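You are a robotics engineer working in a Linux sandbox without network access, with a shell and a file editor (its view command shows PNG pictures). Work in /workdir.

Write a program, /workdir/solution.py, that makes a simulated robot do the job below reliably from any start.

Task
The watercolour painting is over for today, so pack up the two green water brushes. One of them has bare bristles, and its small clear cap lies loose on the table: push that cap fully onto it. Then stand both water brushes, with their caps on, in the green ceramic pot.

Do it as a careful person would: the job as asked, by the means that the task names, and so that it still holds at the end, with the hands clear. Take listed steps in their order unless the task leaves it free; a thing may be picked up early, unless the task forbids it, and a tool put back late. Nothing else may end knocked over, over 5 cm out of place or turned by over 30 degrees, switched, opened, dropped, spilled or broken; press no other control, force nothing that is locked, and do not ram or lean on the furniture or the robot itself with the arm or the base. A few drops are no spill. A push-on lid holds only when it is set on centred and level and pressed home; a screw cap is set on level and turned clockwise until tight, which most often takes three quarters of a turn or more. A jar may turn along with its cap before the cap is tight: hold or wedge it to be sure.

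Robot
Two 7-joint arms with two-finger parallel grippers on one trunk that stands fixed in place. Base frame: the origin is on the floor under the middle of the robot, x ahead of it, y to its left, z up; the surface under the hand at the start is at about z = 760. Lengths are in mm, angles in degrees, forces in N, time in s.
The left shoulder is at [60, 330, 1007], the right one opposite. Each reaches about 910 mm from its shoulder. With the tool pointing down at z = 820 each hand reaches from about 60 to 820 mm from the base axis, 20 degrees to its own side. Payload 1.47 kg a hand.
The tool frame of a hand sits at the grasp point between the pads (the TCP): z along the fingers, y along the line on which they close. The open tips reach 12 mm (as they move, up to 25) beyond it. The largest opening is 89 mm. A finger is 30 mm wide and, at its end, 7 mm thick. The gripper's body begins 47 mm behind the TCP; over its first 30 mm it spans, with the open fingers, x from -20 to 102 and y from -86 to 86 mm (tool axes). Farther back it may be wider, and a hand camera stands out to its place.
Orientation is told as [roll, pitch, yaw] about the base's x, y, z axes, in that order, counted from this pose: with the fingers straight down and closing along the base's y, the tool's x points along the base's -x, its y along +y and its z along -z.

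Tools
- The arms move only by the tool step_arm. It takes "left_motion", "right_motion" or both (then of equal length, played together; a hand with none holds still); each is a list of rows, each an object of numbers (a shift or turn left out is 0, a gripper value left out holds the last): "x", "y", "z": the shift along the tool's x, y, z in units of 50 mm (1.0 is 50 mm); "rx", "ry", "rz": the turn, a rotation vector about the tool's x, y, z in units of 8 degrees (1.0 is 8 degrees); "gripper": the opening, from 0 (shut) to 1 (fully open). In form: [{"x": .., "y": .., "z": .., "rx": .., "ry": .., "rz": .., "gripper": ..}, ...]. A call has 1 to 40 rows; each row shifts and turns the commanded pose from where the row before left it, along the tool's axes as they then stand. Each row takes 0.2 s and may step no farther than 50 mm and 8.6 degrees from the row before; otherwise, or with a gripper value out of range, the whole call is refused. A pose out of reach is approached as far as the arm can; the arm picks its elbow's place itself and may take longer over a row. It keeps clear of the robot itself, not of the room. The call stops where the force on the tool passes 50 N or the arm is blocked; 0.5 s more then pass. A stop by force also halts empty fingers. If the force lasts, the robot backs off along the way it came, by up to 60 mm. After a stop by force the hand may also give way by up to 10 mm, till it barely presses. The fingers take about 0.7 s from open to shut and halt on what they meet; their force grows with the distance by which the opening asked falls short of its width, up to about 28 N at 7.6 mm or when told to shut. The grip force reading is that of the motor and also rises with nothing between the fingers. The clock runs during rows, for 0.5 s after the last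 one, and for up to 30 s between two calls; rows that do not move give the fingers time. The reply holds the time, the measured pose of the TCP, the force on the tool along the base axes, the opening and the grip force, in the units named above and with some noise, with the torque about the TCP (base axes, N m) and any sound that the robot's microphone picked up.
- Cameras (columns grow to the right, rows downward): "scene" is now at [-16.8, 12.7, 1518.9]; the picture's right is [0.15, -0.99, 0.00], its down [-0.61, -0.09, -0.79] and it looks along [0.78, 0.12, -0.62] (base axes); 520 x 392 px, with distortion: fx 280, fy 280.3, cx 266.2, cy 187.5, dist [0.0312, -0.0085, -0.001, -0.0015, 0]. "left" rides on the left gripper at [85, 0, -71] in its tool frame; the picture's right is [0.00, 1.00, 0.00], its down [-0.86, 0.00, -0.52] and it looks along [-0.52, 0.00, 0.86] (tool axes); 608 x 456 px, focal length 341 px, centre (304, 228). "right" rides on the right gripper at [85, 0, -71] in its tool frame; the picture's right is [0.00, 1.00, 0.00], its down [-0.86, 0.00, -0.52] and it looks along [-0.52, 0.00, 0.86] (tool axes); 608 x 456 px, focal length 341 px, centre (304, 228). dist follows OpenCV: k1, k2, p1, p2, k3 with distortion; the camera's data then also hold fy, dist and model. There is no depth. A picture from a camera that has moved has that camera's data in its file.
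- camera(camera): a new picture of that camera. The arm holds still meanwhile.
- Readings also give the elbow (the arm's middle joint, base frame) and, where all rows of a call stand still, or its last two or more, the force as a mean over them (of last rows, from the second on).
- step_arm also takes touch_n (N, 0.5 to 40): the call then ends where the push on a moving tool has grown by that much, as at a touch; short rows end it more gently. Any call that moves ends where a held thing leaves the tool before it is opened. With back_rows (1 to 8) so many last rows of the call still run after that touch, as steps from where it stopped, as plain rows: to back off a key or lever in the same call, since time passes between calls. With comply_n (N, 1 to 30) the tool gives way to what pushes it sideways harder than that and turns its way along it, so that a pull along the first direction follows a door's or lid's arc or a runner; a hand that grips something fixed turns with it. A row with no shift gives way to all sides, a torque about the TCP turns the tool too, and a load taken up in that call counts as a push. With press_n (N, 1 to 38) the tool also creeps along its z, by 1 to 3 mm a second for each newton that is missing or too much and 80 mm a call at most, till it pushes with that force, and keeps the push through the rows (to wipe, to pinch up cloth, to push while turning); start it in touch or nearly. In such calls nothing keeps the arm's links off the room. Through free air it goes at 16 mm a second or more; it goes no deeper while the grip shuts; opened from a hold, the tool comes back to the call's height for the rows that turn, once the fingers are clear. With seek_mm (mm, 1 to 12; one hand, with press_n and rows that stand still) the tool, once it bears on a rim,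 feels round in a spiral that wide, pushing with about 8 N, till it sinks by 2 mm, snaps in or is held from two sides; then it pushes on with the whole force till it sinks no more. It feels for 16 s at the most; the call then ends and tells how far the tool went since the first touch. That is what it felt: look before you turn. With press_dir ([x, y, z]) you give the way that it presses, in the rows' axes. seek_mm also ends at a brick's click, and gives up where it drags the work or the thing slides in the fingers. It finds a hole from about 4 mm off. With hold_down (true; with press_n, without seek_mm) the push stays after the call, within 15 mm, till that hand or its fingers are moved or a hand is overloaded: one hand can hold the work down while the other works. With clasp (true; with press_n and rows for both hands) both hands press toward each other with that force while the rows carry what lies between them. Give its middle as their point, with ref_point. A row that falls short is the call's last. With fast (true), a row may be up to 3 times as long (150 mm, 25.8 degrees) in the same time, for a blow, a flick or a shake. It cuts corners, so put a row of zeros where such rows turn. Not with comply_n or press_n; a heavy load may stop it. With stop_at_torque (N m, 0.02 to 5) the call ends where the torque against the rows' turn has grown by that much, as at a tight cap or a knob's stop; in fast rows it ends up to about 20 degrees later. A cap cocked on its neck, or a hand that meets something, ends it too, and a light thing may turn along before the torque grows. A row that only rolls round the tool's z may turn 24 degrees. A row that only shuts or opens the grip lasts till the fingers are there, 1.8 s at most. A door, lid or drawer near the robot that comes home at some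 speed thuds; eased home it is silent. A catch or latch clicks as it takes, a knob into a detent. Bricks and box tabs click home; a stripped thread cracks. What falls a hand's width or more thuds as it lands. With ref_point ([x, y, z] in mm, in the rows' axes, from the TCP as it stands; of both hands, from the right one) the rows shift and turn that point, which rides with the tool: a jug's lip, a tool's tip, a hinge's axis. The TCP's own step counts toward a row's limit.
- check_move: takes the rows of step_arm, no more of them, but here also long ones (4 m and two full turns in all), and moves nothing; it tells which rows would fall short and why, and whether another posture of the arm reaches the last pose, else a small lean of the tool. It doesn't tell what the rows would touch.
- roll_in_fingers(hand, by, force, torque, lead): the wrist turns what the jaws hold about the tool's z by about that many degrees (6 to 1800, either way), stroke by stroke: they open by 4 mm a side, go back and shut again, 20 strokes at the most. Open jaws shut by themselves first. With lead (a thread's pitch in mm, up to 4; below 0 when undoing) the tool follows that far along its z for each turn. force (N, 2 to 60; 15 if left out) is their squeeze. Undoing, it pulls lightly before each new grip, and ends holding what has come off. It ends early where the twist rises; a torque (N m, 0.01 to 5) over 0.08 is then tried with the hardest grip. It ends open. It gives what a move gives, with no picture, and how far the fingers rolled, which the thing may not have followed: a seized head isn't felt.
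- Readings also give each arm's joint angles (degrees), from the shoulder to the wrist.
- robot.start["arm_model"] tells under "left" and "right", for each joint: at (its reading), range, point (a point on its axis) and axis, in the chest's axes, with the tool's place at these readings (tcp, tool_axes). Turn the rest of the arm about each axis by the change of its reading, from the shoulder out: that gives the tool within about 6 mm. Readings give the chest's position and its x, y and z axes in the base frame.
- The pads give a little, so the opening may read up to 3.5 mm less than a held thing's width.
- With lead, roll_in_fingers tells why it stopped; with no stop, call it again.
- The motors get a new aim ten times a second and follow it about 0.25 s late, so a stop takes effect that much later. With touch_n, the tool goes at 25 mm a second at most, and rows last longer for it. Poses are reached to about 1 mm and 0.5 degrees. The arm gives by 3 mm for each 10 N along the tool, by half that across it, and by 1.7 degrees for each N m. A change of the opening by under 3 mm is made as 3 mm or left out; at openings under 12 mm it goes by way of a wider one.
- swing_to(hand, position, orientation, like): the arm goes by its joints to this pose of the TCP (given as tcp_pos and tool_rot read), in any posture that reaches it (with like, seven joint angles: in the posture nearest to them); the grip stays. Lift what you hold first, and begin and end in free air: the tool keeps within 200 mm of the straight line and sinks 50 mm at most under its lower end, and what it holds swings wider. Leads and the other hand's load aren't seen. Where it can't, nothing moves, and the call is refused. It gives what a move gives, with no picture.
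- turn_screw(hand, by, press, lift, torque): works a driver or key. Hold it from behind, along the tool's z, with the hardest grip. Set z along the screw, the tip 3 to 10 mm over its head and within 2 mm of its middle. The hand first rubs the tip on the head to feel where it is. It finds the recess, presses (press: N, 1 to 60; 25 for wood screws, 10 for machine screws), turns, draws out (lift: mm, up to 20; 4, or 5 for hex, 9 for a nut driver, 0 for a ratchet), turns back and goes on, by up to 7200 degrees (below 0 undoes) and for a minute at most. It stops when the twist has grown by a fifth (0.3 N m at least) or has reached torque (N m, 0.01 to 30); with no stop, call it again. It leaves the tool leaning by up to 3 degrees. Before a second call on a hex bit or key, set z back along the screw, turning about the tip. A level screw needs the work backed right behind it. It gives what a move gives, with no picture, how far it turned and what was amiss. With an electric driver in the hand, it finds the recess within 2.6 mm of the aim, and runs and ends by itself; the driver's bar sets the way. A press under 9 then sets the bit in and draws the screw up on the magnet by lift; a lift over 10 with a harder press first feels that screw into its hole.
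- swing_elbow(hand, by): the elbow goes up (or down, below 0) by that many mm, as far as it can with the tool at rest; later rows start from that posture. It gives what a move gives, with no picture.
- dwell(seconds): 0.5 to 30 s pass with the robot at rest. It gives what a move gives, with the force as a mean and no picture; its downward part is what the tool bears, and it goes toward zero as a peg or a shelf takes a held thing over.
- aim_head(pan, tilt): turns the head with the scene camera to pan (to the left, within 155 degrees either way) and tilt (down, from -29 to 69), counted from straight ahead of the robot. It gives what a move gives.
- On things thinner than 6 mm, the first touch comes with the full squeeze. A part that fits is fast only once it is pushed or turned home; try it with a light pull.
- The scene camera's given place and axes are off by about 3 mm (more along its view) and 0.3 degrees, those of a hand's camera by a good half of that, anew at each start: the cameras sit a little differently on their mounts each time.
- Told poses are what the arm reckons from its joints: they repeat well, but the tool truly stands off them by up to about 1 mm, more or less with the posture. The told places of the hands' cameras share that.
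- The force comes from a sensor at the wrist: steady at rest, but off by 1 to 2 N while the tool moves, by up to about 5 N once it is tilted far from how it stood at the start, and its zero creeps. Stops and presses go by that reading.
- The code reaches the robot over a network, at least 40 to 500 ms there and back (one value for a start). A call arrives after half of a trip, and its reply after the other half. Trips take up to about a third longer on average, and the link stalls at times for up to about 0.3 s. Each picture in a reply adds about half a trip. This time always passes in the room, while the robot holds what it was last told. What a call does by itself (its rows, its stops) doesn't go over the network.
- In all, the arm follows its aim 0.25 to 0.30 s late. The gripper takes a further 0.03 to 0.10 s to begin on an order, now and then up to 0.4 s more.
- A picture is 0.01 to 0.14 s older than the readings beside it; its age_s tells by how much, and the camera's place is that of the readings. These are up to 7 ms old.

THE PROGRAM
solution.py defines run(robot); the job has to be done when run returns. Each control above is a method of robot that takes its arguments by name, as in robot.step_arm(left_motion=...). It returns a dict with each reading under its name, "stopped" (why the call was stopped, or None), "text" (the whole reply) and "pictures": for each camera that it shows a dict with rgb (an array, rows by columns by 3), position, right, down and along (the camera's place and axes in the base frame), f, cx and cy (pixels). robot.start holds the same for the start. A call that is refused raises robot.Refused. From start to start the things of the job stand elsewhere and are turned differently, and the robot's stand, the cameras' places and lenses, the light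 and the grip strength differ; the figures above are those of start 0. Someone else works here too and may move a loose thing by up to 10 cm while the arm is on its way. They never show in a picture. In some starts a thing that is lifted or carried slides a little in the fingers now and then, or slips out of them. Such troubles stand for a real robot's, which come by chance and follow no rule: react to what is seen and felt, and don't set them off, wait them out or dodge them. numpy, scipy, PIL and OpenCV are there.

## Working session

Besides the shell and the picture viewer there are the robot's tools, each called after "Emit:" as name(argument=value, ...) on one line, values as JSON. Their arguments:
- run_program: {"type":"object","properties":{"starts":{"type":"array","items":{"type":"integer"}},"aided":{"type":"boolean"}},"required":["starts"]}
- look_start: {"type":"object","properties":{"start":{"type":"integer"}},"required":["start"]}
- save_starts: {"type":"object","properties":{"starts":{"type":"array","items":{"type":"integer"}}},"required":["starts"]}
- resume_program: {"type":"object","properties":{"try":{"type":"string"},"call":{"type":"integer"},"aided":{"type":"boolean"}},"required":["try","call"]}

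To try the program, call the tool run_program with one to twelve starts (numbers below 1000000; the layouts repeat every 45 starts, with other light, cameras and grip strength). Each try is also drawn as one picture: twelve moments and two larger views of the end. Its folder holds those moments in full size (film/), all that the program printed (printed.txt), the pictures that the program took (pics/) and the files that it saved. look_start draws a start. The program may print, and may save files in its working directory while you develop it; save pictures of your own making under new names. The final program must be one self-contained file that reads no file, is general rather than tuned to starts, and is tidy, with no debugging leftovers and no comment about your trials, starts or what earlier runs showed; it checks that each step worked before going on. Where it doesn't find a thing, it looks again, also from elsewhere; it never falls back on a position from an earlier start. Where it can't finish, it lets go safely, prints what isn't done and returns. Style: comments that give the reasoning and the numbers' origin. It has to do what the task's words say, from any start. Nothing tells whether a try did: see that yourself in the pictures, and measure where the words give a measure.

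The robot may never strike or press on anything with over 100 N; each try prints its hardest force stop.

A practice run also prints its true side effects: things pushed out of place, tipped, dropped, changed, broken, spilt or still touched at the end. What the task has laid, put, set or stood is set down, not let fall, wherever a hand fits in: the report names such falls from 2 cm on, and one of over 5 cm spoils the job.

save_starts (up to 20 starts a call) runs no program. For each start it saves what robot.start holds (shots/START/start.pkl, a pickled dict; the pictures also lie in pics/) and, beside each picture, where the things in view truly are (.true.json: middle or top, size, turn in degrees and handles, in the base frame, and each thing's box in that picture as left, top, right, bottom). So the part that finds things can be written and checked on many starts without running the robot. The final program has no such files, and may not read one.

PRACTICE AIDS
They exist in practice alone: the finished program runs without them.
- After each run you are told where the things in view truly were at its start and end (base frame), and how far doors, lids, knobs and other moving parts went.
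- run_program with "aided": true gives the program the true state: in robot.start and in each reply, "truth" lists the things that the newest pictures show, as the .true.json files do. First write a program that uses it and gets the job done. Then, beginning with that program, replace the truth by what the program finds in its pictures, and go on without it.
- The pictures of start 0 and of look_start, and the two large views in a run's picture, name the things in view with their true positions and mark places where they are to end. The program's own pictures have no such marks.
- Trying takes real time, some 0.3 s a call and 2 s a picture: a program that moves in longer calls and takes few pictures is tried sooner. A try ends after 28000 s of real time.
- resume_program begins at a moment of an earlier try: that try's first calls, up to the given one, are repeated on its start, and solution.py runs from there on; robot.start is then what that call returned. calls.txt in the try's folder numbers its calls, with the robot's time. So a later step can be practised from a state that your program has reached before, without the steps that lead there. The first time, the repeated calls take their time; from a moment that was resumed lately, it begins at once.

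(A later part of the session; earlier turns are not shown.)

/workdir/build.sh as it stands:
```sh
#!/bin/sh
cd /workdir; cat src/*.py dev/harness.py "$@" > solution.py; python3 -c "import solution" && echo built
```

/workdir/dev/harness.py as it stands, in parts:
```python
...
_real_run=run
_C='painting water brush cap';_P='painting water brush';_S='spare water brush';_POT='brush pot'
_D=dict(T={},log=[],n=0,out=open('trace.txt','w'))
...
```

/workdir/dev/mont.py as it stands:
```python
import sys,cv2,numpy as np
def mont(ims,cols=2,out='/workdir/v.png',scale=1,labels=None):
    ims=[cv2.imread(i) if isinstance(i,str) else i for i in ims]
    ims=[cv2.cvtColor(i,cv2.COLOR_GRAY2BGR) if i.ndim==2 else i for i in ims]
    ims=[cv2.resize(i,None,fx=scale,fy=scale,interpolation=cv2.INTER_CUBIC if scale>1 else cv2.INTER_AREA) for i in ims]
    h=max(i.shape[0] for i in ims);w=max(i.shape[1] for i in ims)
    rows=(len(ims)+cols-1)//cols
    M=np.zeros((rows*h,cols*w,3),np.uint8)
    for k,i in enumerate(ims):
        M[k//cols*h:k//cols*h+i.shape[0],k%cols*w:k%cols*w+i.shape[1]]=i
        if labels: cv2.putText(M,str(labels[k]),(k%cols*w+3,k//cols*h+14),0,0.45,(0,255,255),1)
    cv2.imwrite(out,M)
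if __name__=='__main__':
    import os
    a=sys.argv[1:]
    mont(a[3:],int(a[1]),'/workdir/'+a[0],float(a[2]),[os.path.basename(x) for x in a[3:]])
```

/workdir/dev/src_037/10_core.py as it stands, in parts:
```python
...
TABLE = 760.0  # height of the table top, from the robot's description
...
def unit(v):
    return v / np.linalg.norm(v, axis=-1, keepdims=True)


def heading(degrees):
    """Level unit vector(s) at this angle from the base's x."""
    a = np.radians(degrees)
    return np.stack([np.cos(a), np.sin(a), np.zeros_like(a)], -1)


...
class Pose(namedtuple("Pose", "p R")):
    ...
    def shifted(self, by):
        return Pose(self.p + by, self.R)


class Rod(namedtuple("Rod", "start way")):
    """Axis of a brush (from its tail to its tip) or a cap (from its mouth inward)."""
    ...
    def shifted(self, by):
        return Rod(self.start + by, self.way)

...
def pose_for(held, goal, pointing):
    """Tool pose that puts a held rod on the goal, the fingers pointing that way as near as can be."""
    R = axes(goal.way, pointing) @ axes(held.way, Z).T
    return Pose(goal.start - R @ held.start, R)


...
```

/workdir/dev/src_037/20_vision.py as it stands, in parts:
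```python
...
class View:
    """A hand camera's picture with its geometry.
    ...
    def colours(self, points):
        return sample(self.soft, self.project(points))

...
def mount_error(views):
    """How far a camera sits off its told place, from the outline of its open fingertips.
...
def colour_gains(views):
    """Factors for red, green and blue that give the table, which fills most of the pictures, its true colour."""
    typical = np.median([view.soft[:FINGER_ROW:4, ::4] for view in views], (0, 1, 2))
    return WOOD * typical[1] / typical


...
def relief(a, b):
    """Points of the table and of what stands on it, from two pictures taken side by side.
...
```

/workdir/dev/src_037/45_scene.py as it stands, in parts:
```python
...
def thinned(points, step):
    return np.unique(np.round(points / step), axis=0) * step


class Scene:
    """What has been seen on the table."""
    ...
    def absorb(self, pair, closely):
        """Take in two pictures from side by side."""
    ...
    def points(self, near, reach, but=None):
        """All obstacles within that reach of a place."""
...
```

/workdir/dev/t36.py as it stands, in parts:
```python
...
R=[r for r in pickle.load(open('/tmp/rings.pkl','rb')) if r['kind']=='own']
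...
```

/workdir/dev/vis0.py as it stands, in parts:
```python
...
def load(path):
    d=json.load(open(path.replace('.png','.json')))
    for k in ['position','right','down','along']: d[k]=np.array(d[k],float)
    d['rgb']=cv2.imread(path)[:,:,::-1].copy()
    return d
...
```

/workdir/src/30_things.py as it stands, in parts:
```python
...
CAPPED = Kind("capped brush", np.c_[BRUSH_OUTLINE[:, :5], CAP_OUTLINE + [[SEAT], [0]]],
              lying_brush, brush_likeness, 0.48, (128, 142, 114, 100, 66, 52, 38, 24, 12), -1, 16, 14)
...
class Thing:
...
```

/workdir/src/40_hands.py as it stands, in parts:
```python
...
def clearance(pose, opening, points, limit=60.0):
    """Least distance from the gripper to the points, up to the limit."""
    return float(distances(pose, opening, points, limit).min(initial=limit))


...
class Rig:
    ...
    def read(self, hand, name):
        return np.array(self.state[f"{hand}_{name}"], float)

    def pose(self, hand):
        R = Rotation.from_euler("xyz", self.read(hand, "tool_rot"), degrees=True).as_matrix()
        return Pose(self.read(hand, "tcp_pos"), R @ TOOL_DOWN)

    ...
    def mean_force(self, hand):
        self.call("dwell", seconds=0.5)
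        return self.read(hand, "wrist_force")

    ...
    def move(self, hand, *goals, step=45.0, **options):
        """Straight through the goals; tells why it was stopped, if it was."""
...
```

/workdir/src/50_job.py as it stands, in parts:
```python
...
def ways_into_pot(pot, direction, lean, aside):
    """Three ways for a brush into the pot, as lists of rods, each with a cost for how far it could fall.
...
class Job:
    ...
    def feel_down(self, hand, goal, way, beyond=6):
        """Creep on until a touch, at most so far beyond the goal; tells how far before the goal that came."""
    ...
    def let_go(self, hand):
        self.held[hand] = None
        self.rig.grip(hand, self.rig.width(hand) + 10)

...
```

View /workdir/v.png

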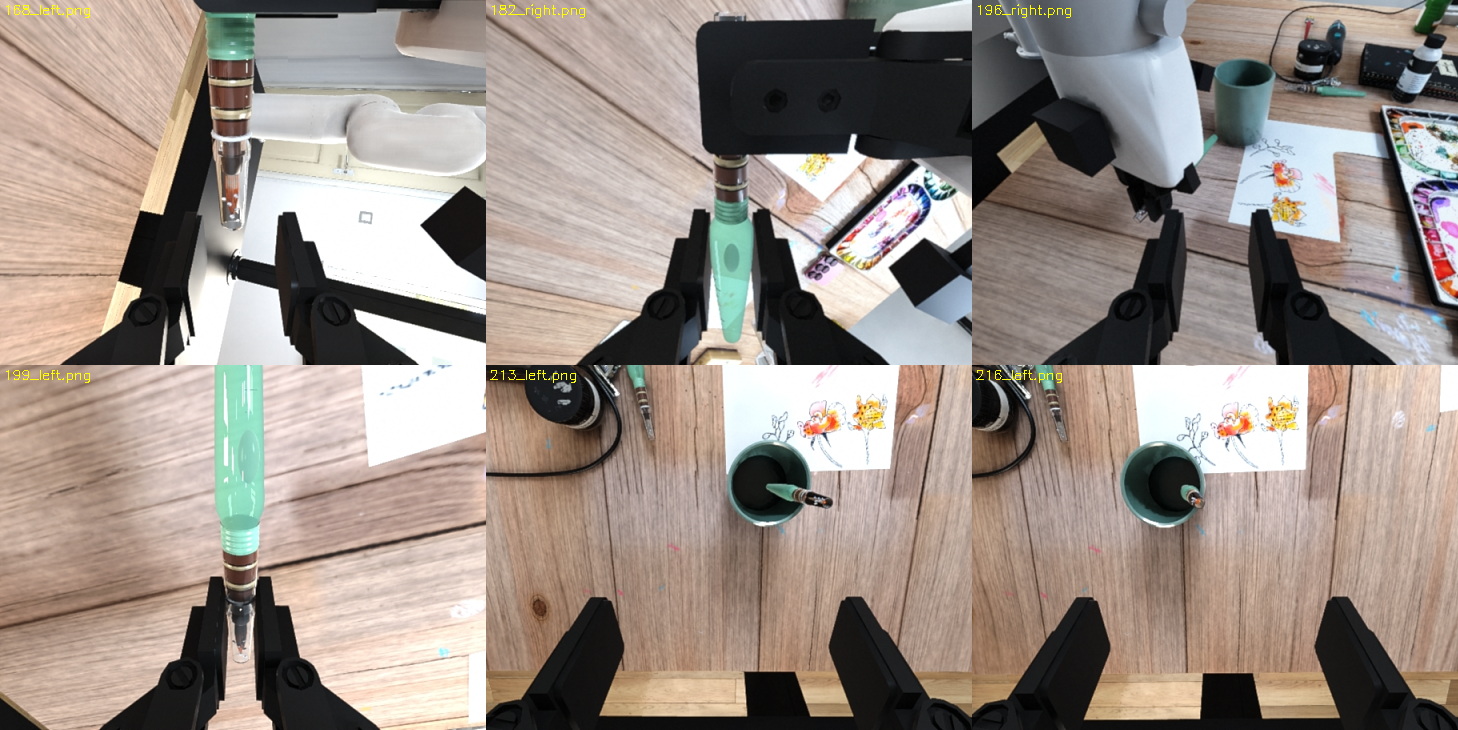

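```bash
cd /workdir; grep -n "23[0-9]\.\|24[0-9]\.\|25[0-9]\." runs/041_start478/calls.txt; cat > dev/p478.py <<'E'

def _main(robot):
    j=Job(robot); _D['job']=j; rig=_D['rig']=j.rig; h='left'
    L=pickle.load(open('/workdir/runs/041_start478/log.pkl','rb')); e=next(e for e in L if e['n']==141)
    j.scene.pot=e['pot']; w=unit(np.array([-1,0,0.05])); j.held[h]=Thing(CAPPED,Rod(np.array([51.7,-0.1,19.4])-74*w,w))
    rods=ways_into_pot(j.scene.pot,255,12,0)[0][1]
    places=[(rod,np.cross(heading(345),rod.way)) for rod in rods]
    poses=[pose_for(j.held[h].rod,*p) for p in places]
    print(rig.pose(h).p,poses[0].p,rig.pose(h).R.round(2),poses[0].R.round(2))
    pts=j.scene.points(j.scene.pot,200)
    def rep(tag):
        r=robot.camera(camera='scene'); t=[t for t in r['truth'] if t['name']=='brush pot']
        print(tag,rig.pose(h).p,'F',rig.read(h,'wrist_force'),'gap',round(clearance(rig.pose(h),13,pts),1),[(x.get('centre') or x.get('top')) for x in t])
    rep('start')
    for k,p in enumerate(poses[:-1]):
        st=rig.move(h,p,step=20,touch_n=7); rep(f'{k} {st}')
    print(j.feel_down(h,poses[-1],-Z)); rep('down')
    j.let_go(h); rep('open')
    now=rig.pose(h); rig.move(h,now.shifted(-45*now.R[:,2]),step=15); rep('back')
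    rig.move(h,now.shifted(100*Z-45*now.R[:,2]),step=15); rep('up')
_D['main']=_main
E
./build.sh dev/p478.py
```

```text
170:170 233.4 s step_arm
171:171 233.6 s camera
172:172 236.7 s step_arm
173:173 244.7 s step_arm
174:174 246.9 s step_arm
175:175 248.2 s step_arm
176:176 249.2 s step_arm
177:177 252.2 s step_arm
178:178 252.4 s check_move
179:179 256.8 s step_arm
180:180 258.0 s step_arm
181:181 258.1 s check_move
182:182 259.7 s step_arm
183:183 259.7 s camera
184:184 259.9 s check_move
built
```

Emit:
resume_program(try="041_start478", call=171, aided=true)

```text
start 478: the program ran to its end; ended at 263 s after 26 calls; force stops 0; side effects: none; picture: runs/042_start478/film.png
truly, at the start (base frame, mm): painting water brush middle [702.0, -132.0, 768.0], turned -179.0 degrees; spare water brush middle [755.0, 247.0, 768.0], turned -79.0 degrees; brush pot middle [621.0, 93.0, 810.0], turned 20.0 degrees; stamped watercolour card middle [718.0, 41.0, 760.0], its own corners [[635.0, 137.0, 760.0], [643.0, -81.0, 760.0], [771.0, -75.0, 760.0], [844.0, 146.0, 760.0]], 100% lying open; black gesso jar lid middle [719.0, 320.0, 814.0], turned 5.0 degrees; spare water brush cap middle [696.0, 235.0, 771.0], turned -79.0 degrees; black gesso jar middle [719.0, 320.0, 789.0], turned 5.0 degrees
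truly, at the end (base frame, mm): painting water brush middle [616.0, 68.0, 840.0], turned -106.0 degrees; spare water brush middle [755.0, 247.0, 768.0], turned -79.0 degrees; painting water brush cap middle [612.0, 55.0, 899.0], turned -39.0 degrees; brush pot middle [624.0, 93.0, 810.0], turned 20.0 degrees; stamped watercolour card middle [719.0, 41.0, 760.0], its own corners [[637.0, 138.0, 760.0], [643.0, -80.0, 760.0], [772.0, -75.0, 760.0], [847.0, 145.0, 760.0]], 100% lying open; black gesso jar lid middle [719.0, 320.0, 814.0], turned 5.0 degrees; black gesso jar middle [719.0, 320.0, 789.0], turned 5.0 degrees; upper clip handle middle [762.0, 285.0, 770.0], turned to -0.0 degrees (shut 0.0, open 24.0); black ink pad lid middle [710.0, -670.0, 774.0], turned -94.0 degrees; black ink pad middle [710.0, -670.0, 767.0], turned -94.0 degrees; white art board middle [710.0, -450.0, 761.0], turned -3.0 degrees; watercolour palette middle [922.0, 44.0, 768.0], turned -88.0 degrees; heat tool middle [772.0, 461.0, 782.0], turned 86.0 degrees; journal cover middle [933.0, 365.0, 786.0], turned to -0.0 degrees (shut 0.0, open 189.0)
truly, parts that move: upper clip handle turns from 0 (shut) to 24 (open) degrees: -0 at the start, -0 to -0 on the way, -0 at the end; heat tool switch slides from 0 (shut) to 8 (open) mm: 0 at the start, 0 to 0 on the way, 0 at the end; journal cover turns from 0 (shut) to 189 (open) degrees: -0 at the start, -0 to -0 on the way, -0 at the end
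[ 568.1 -109.3  827.6] [ 568.87 -106.    831.96] [[ 0.26  0.96 -0.  ]
 [ 0.96 -0.26 -0.  ]
 [-0.    0.   -1.  ]] [[ 0.26  0.97 -0.01]
 [ 0.96 -0.26 -0.05]
 [-0.05  0.   -1.  ]]
start [ 568.1 -109.3  827.6] F [ 0.1 -0.3  0.2] gap 60.0 [[621.0, 93.0, 810.0]]
0 None [ 568.6 -105.6  831.9] F [ 0.2 -0.1  0.4] gap 60.0 [[621.0, 93.0, 810.0]]
1 None [ 569.1 -106.4  900.4] F [ 0.1 -0.2  0.3] gap 60.0 [[621.0, 93.0, 810.0]]
2 None [587.9 -35.2 899.5] F [ 0.  -0.2  0.4] gap 60.0 [[621.0, 93.0, 810.0]]
3 None [592.8 -17.3 939.7] F [-0.1 -0.4  0. ] gap 60.0 [[621.0, 93.0, 810.0]]
4 None [601.   11.6 960.8] F [ 0.1 -0.3 -0.3] gap 60.0 [[621.0, 93.0, 810.0]]
5 None [607.5  40.1 962.7] F [ 0.2 -0.6 -0.4] gap 42.5 [[621.0, 93.0, 810.0]]
6 None [615.2  64.4 948.7] F [ 0.2 -0.4 -0.5] gap 23.1 [[621.0, 93.0, 810.0]]
7 None [618.7  80.9 911. ] F [ 0.1 -0.4 -0.4] gap 22.3 [[621.0, 93.0, 810.0]]
2.79232494640371
down [618.5  81.2 896.3] F [ 0.1 -0.8  1.1] gap 14.1 [[624.0, 94.0, 810.0]]
open [618.4  81.4 895.8] F [ 0.  -0.4 -0.6] gap 13.6 [[624.0, 93.0, 810.0]]
back [630.4 124.  903.3] F [-0.1 -0.5 -0.3] gap 27.8 [[624.0, 93.0, 810.0]]
up [ 629.9  123.9 1002.7] F [ 0.3 -0.3 -0.2] gap 60.0 [[624.0, 93.0, 810.0]]
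```

```bash
cd /workdir; cat src/*.py > solution.py; cmp solution.py dev/final_040.py && echo same; P=runs/040_start494/pics; python3 dev/mont.py v.png 3 0.8 $P/181_right.png $P/194_right.png $P/199_right.png $P/204_right.png $P/207_right.png $P/215_right.png $P/242_right.png $P/245_right.png $P/263_right.png
```

```text
same
```

View /workdir/v.png

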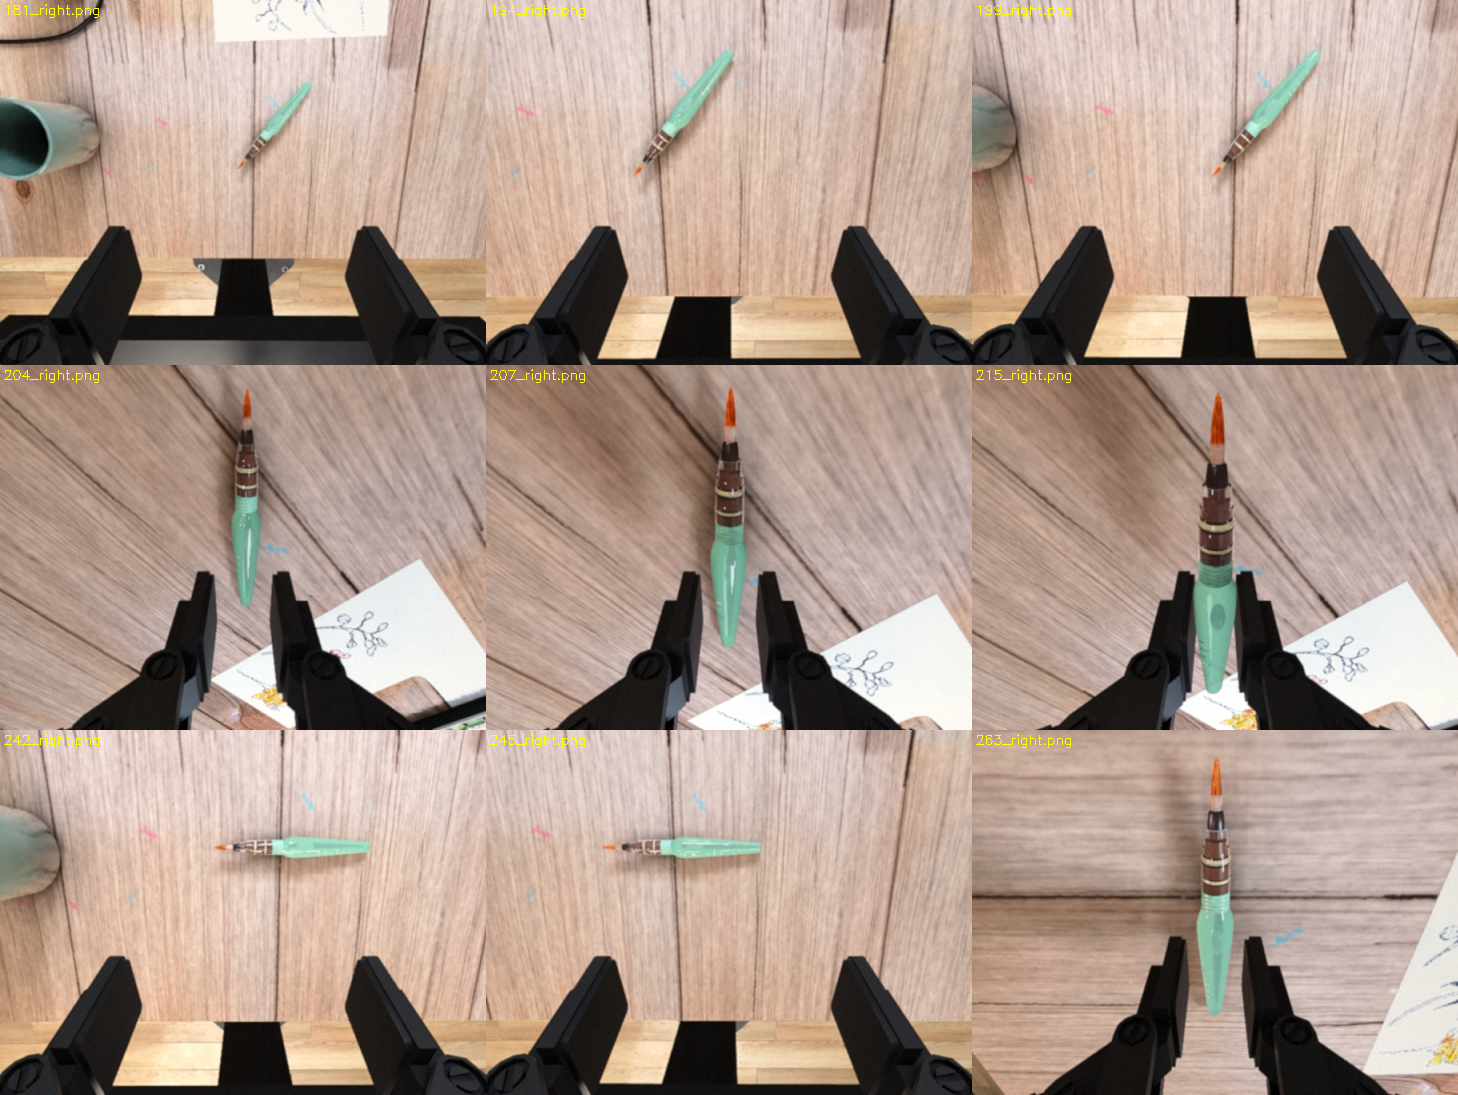

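```bash
cd /workdir; P=runs/040_start494/pics; python3 dev/mont.py v.png 3 0.8 $P/141_left.png $P/166_left.png $P/172_left.png $P/187_left.png $P/219_left.png $P/222_left.png $P/251_left.png $P/275_left.png $P/279_left.png; for n in 219 222 275 279; do cat $P/${n}_left.json; echo; done
```

```text
{"position": [705.6, 330.5, 924.4], "right": [0.0423, -0.9991, -0.0011], "down": [-0.8535, -0.0367, 0.5198], "along": [-0.5194, -0.0211, -0.8543], "f": 340.9, "cx": 304.0, "cy": 228.0, "age_s": 0.045}
{"position": [705.9, 323.2, 884.9], "right": [-0.0873, -0.9962, -0.0006], "down": [-0.852, 0.0743, 0.5181], "along": [-0.5161, 0.0457, -0.8553], "f": 340.9, "cx": 304.0, "cy": 228.0, "age_s": 0.019}
{"position": [693.6, 328.2, 924.5], "right": [-0.0045, -1.0, 0.0017], "down": [-0.8555, 0.0047, 0.5178], "along": [-0.5178, 0.0009, -0.8555], "f": 340.9, "cx": 304.0, "cy": 228.0, "age_s": 0.043}
{"position": [693.8, 328.1, 884.9], "right": [-0.021, -0.9998, 0.0018], "down": [-0.8553, 0.0189, 0.5179], "along": [-0.5178, 0.0094, -0.8555], "f": 340.9, "cx": 304.0, "cy": 228.0, "age_s": 0.018}
```

View /workdir/v.png

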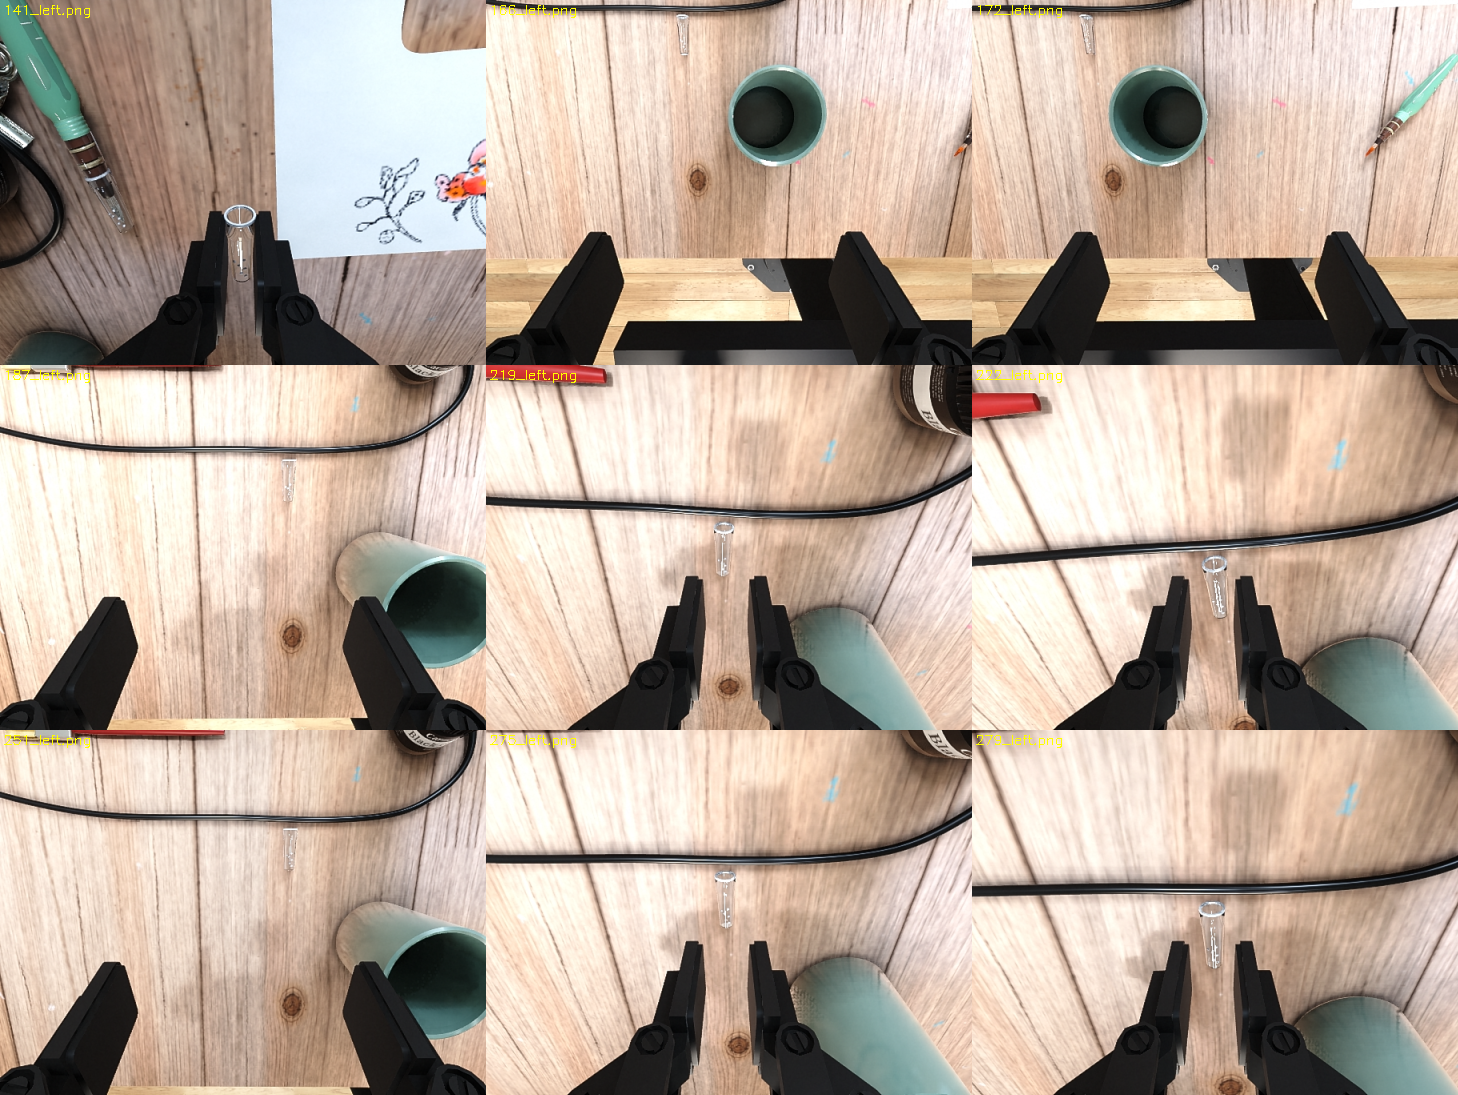

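```bash
cd /workdir; cat > dev/dark.py <<'E'
import sys,json,glob,pickle
exec(compile(''.join(open(f).read() for f in sorted(glob.glob('/workdir/src/*.py'))),'sol','exec'))
from PIL import Image
tiles=[]
for d in sys.argv[1:]:
    fs=sorted(glob.glob(d+'/pics/*.json'),key=lambda f:int(f.split('/')[-1].split('_')[0]))[3:15]
    def pic(f):
        p=json.load(open(f)); p['rgb']=np.array(Image.open(f[:-4]+'png').convert('RGB')); return p
    im=np.zeros((700,1100,3),np.uint8); s=Scene()
    def plot(p,c,r=1):
        for x,y,_ in p: cv2.circle(im,(int(550-y),int(920-x)),r,c,-1)
    dark=[]
    for k in (0,6):
        ps=[pic(f) for f in fs[k:k+6]]; vs=[View(p,np.zeros(3),np.ones(3)) for p in ps]; m,g=mount_error(vs),colour_gains(vs)
        for i in (0,2,4):
            pair=[View(p,m,g) for p in ps[i:i+2]]; s.absorb(pair,False)
            pts=relief(*pair); lv=pts[np.abs(pts[:,2]-TABLE)<7]; c=pair[0].colours(lv)
            dark.append(lv[c.max(1)<0.45*np.median(c[:,1])])
    plot(s.wood,(40,80,120),3); plot(s.clutter,(150,150,150)); plot(thinned(np.vstack(dark),5),(0,0,255),2)
    tiles.append(cv2.resize(im,None,fx=.68,fy=.68,interpolation=cv2.INTER_AREA))
cv2.imwrite('/workdir/v.png',np.vstack([np.hstack(tiles[i:i+2]) for i in range(0,len(tiles),2)]))
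E
python3 dev/dark.py runs/040_start4{78,86,90,94} runs/040_start50{2,9}
```

```text
(no output)
```

View /workdir/v.png

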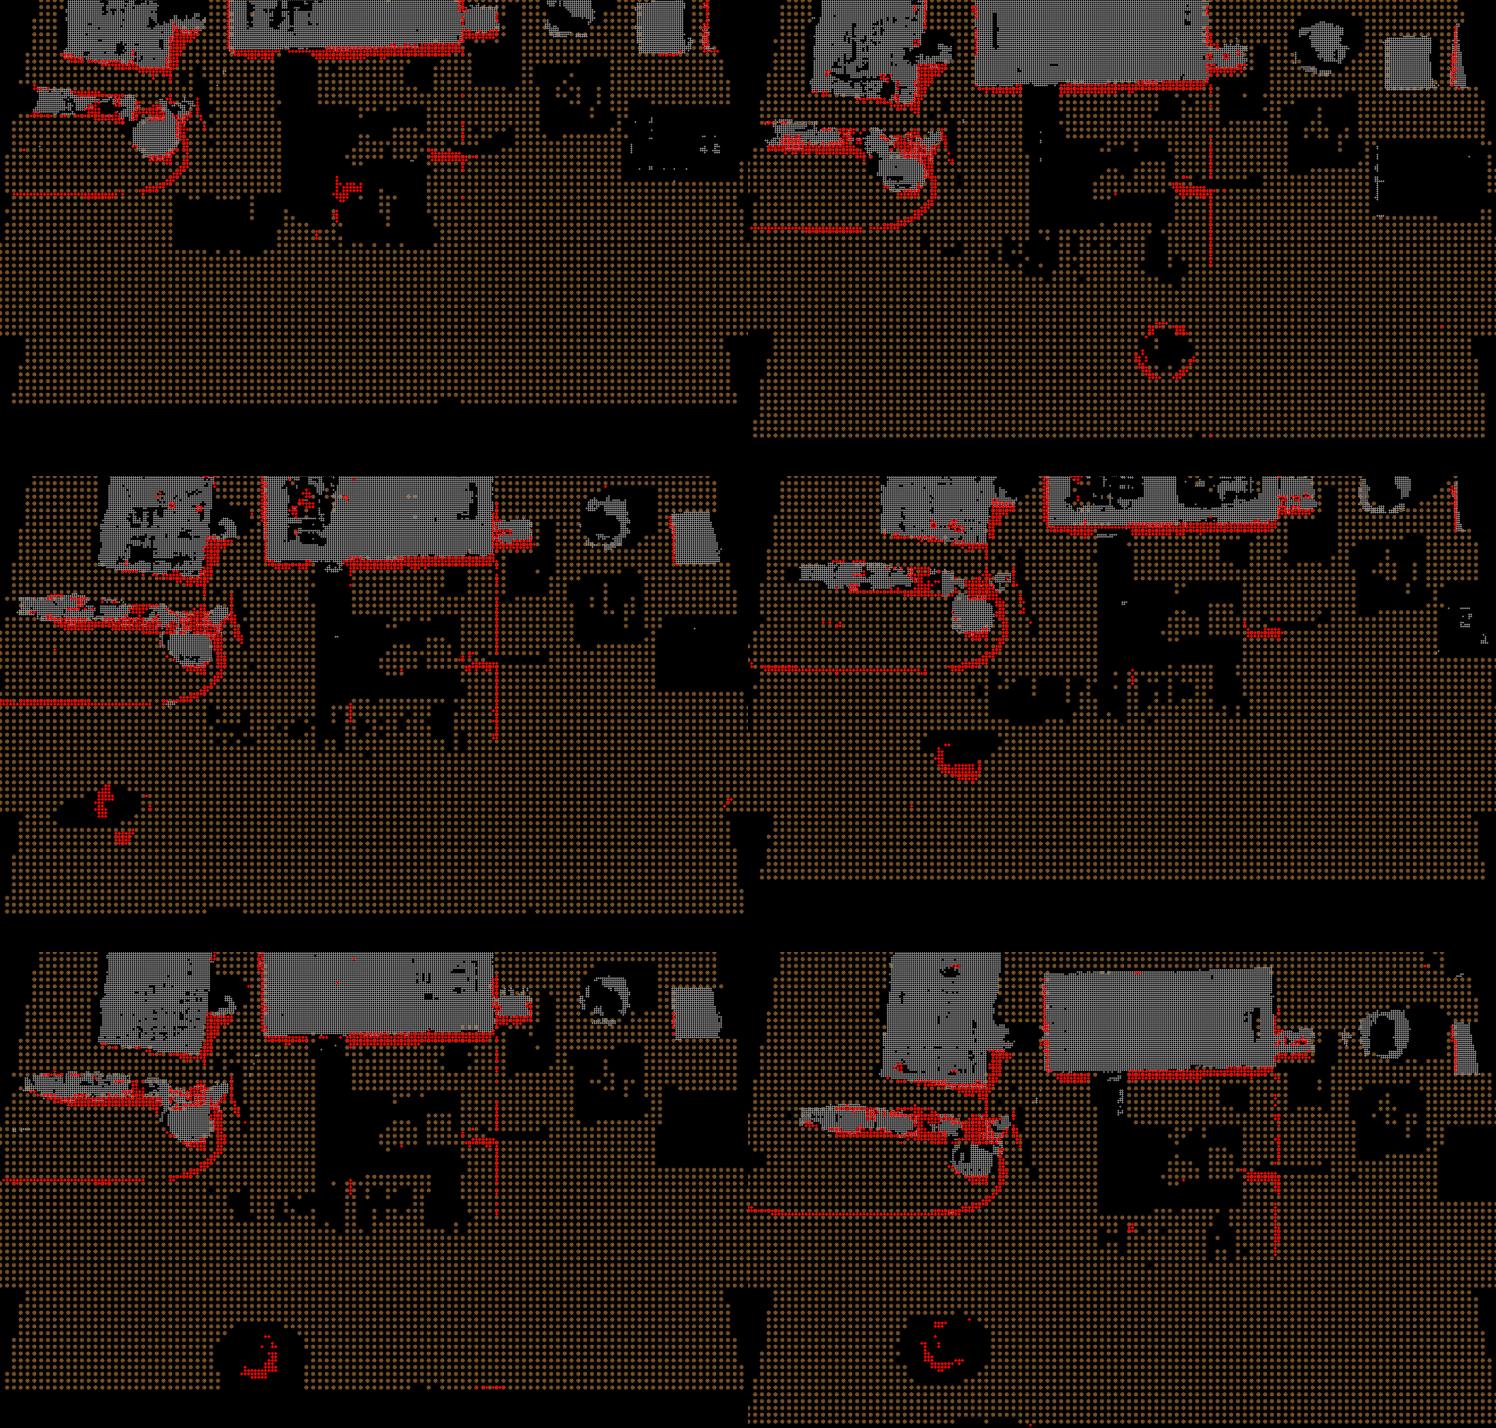

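```bash
cd /workdir; cat > dev/dark.py <<'E'
import sys,json,glob,pickle
exec(compile(''.join(open(f).read() for f in sorted(glob.glob('/workdir/src/*.py'))),'sol','exec'))
from PIL import Image
tiles=[]
for d in sys.argv[1:]:
    fs=sorted(glob.glob(d+'/pics/*.json'),key=lambda f:int(f.split('/')[-1].split('_')[0]))[3:]
    def pic(f):
        p=json.load(open(f)); p['rgb']=np.array(Image.open(f[:-4]+'png').convert('RGB')); p['hand']='left' if 'left' in f else 'right'; return p
    im=np.zeros((700,1100,3),np.uint8); s=Scene()
    def plot(p,c,r=1):
        for x,y,_ in p: cv2.circle(im,(int(550-y),int(920-x)),r,c,-1)
    ps=[pic(f) for f in fs]; cal={}
    for h,k in (('left',0),('right',6)):
        vs=[View(p,np.zeros(3),np.ones(3)) for p in ps[k:k+6]]; cal[h]=mount_error(vs),colour_gains(vs)
    dark=[]; i=0; n=0
    while i<len(ps)-1 and n<22:
        a,b=ps[i:i+2]; dd=np.array(a['position'])-b['position']
        if a['hand']==b['hand'] and abs(abs(dd[1])-90)<4 and abs(dd[0])<4 and abs(dd[2])<4:
            pair=[View(p,*cal[a['hand']]) for p in (a,b)]; i+=2; n+=1
            if n<=6: s.absorb(pair,False)
            pts=relief(*pair); lv=pts[np.abs(pts[:,2]-TABLE)<7]; red,green,blue=pair[0].colours(lv).T
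            dark.append(lv[(red<=1.08*blue)&(green<0.4*np.median(green))])
        else: i+=1
    plot(s.wood,(40,80,120),3); plot(s.clutter,(150,150,150)); plot(thinned(np.vstack(dark),5),(0,0,255),2)
    cv2.putText(im,f'{d[-3:]} {n}',(10,690),0,1,(0,255,255),2)
    tiles.append(cv2.resize(im,None,fx=.68,fy=.68,interpolation=cv2.INTER_AREA))
cv2.imwrite('/workdir/v.png',np.vstack([np.hstack(tiles[i:i+2]) for i in range(0,len(tiles),2)]))
E
python3 dev/dark.py runs/040_start4{86,90,94} runs/037_start4{55,71} runs/036_start310
```

```text
(no output)
```

View /workdir/v.png

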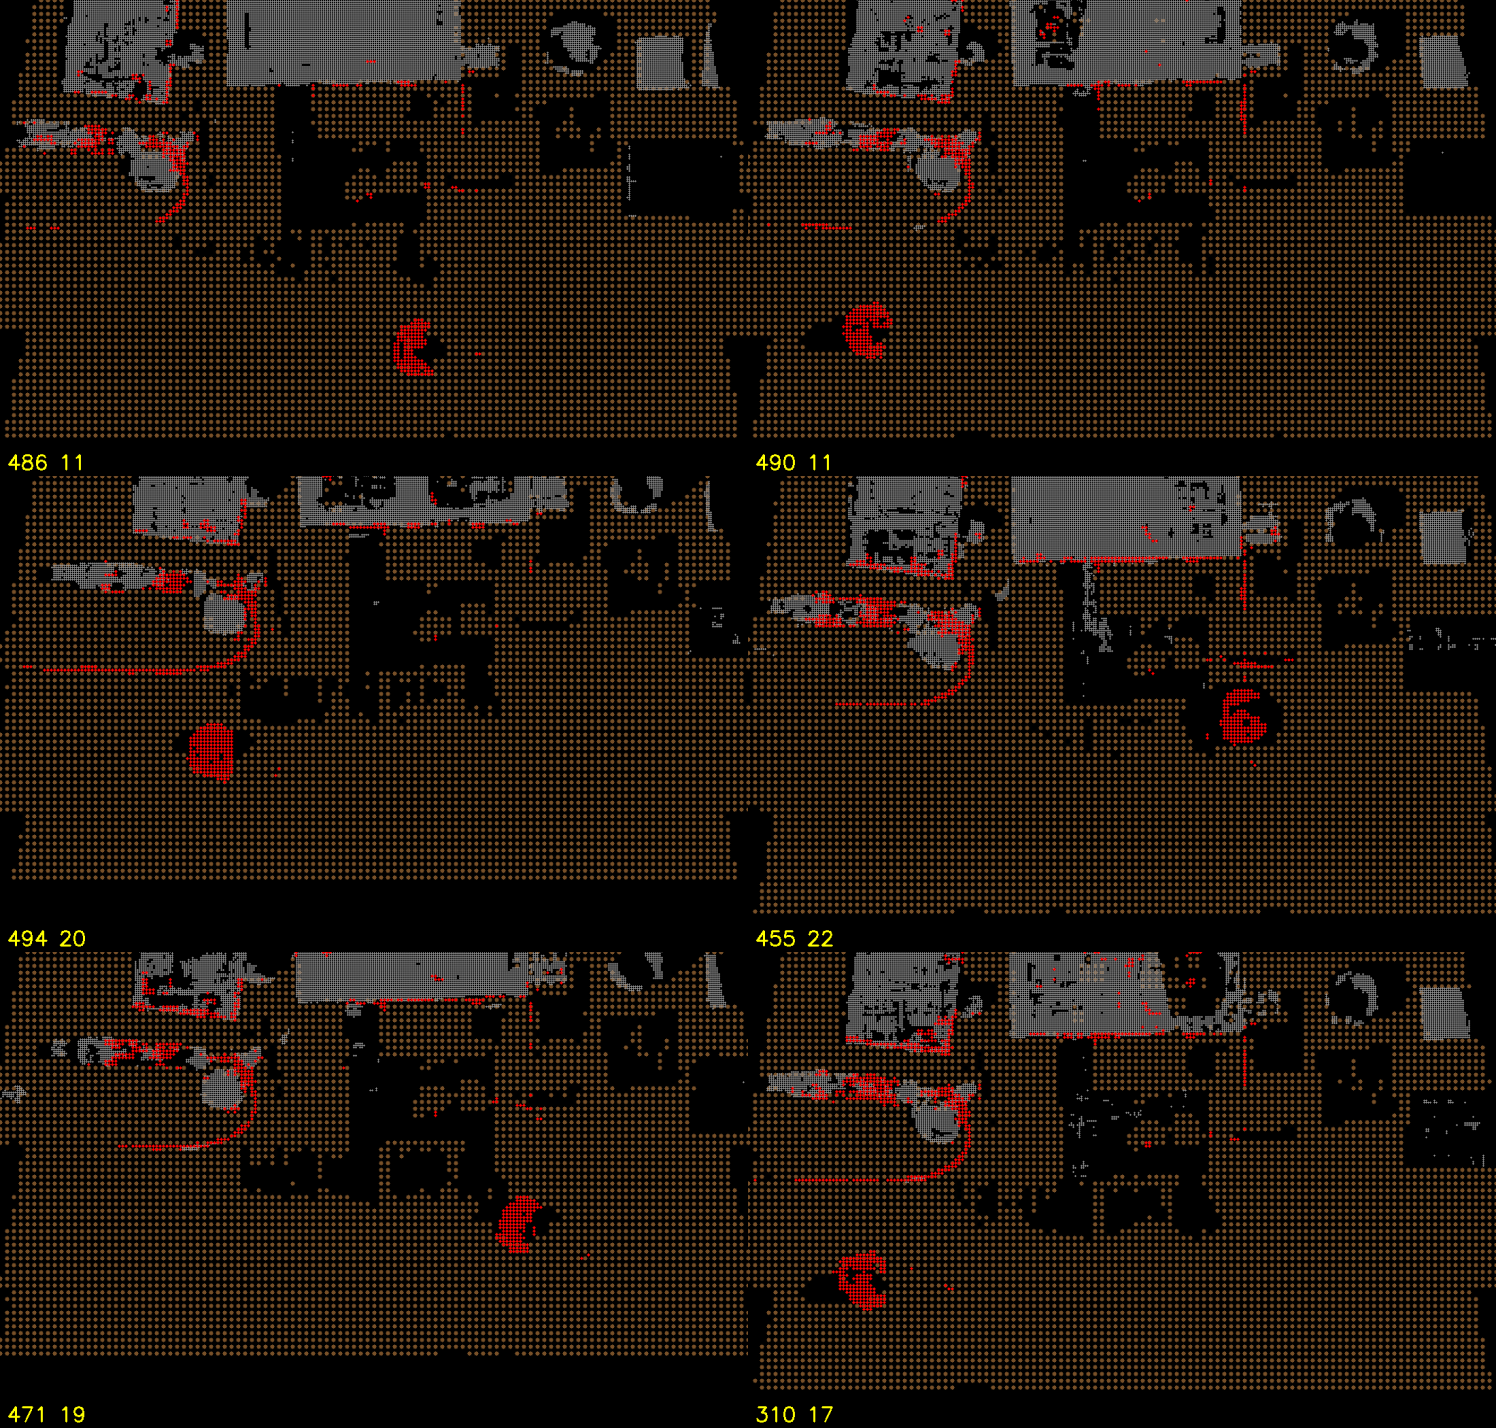

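```bash
cd /workdir; sed -i 's/(red<=1.08\*blue)&(green<0.4\*np.median(green))/red<0.3*np.median(red)/' dev/dark.py; python3 dev/dark.py runs/040_start4{86,90,78} runs/037_start4{55,71} runs/040_start509
```

```text
(no output)
```

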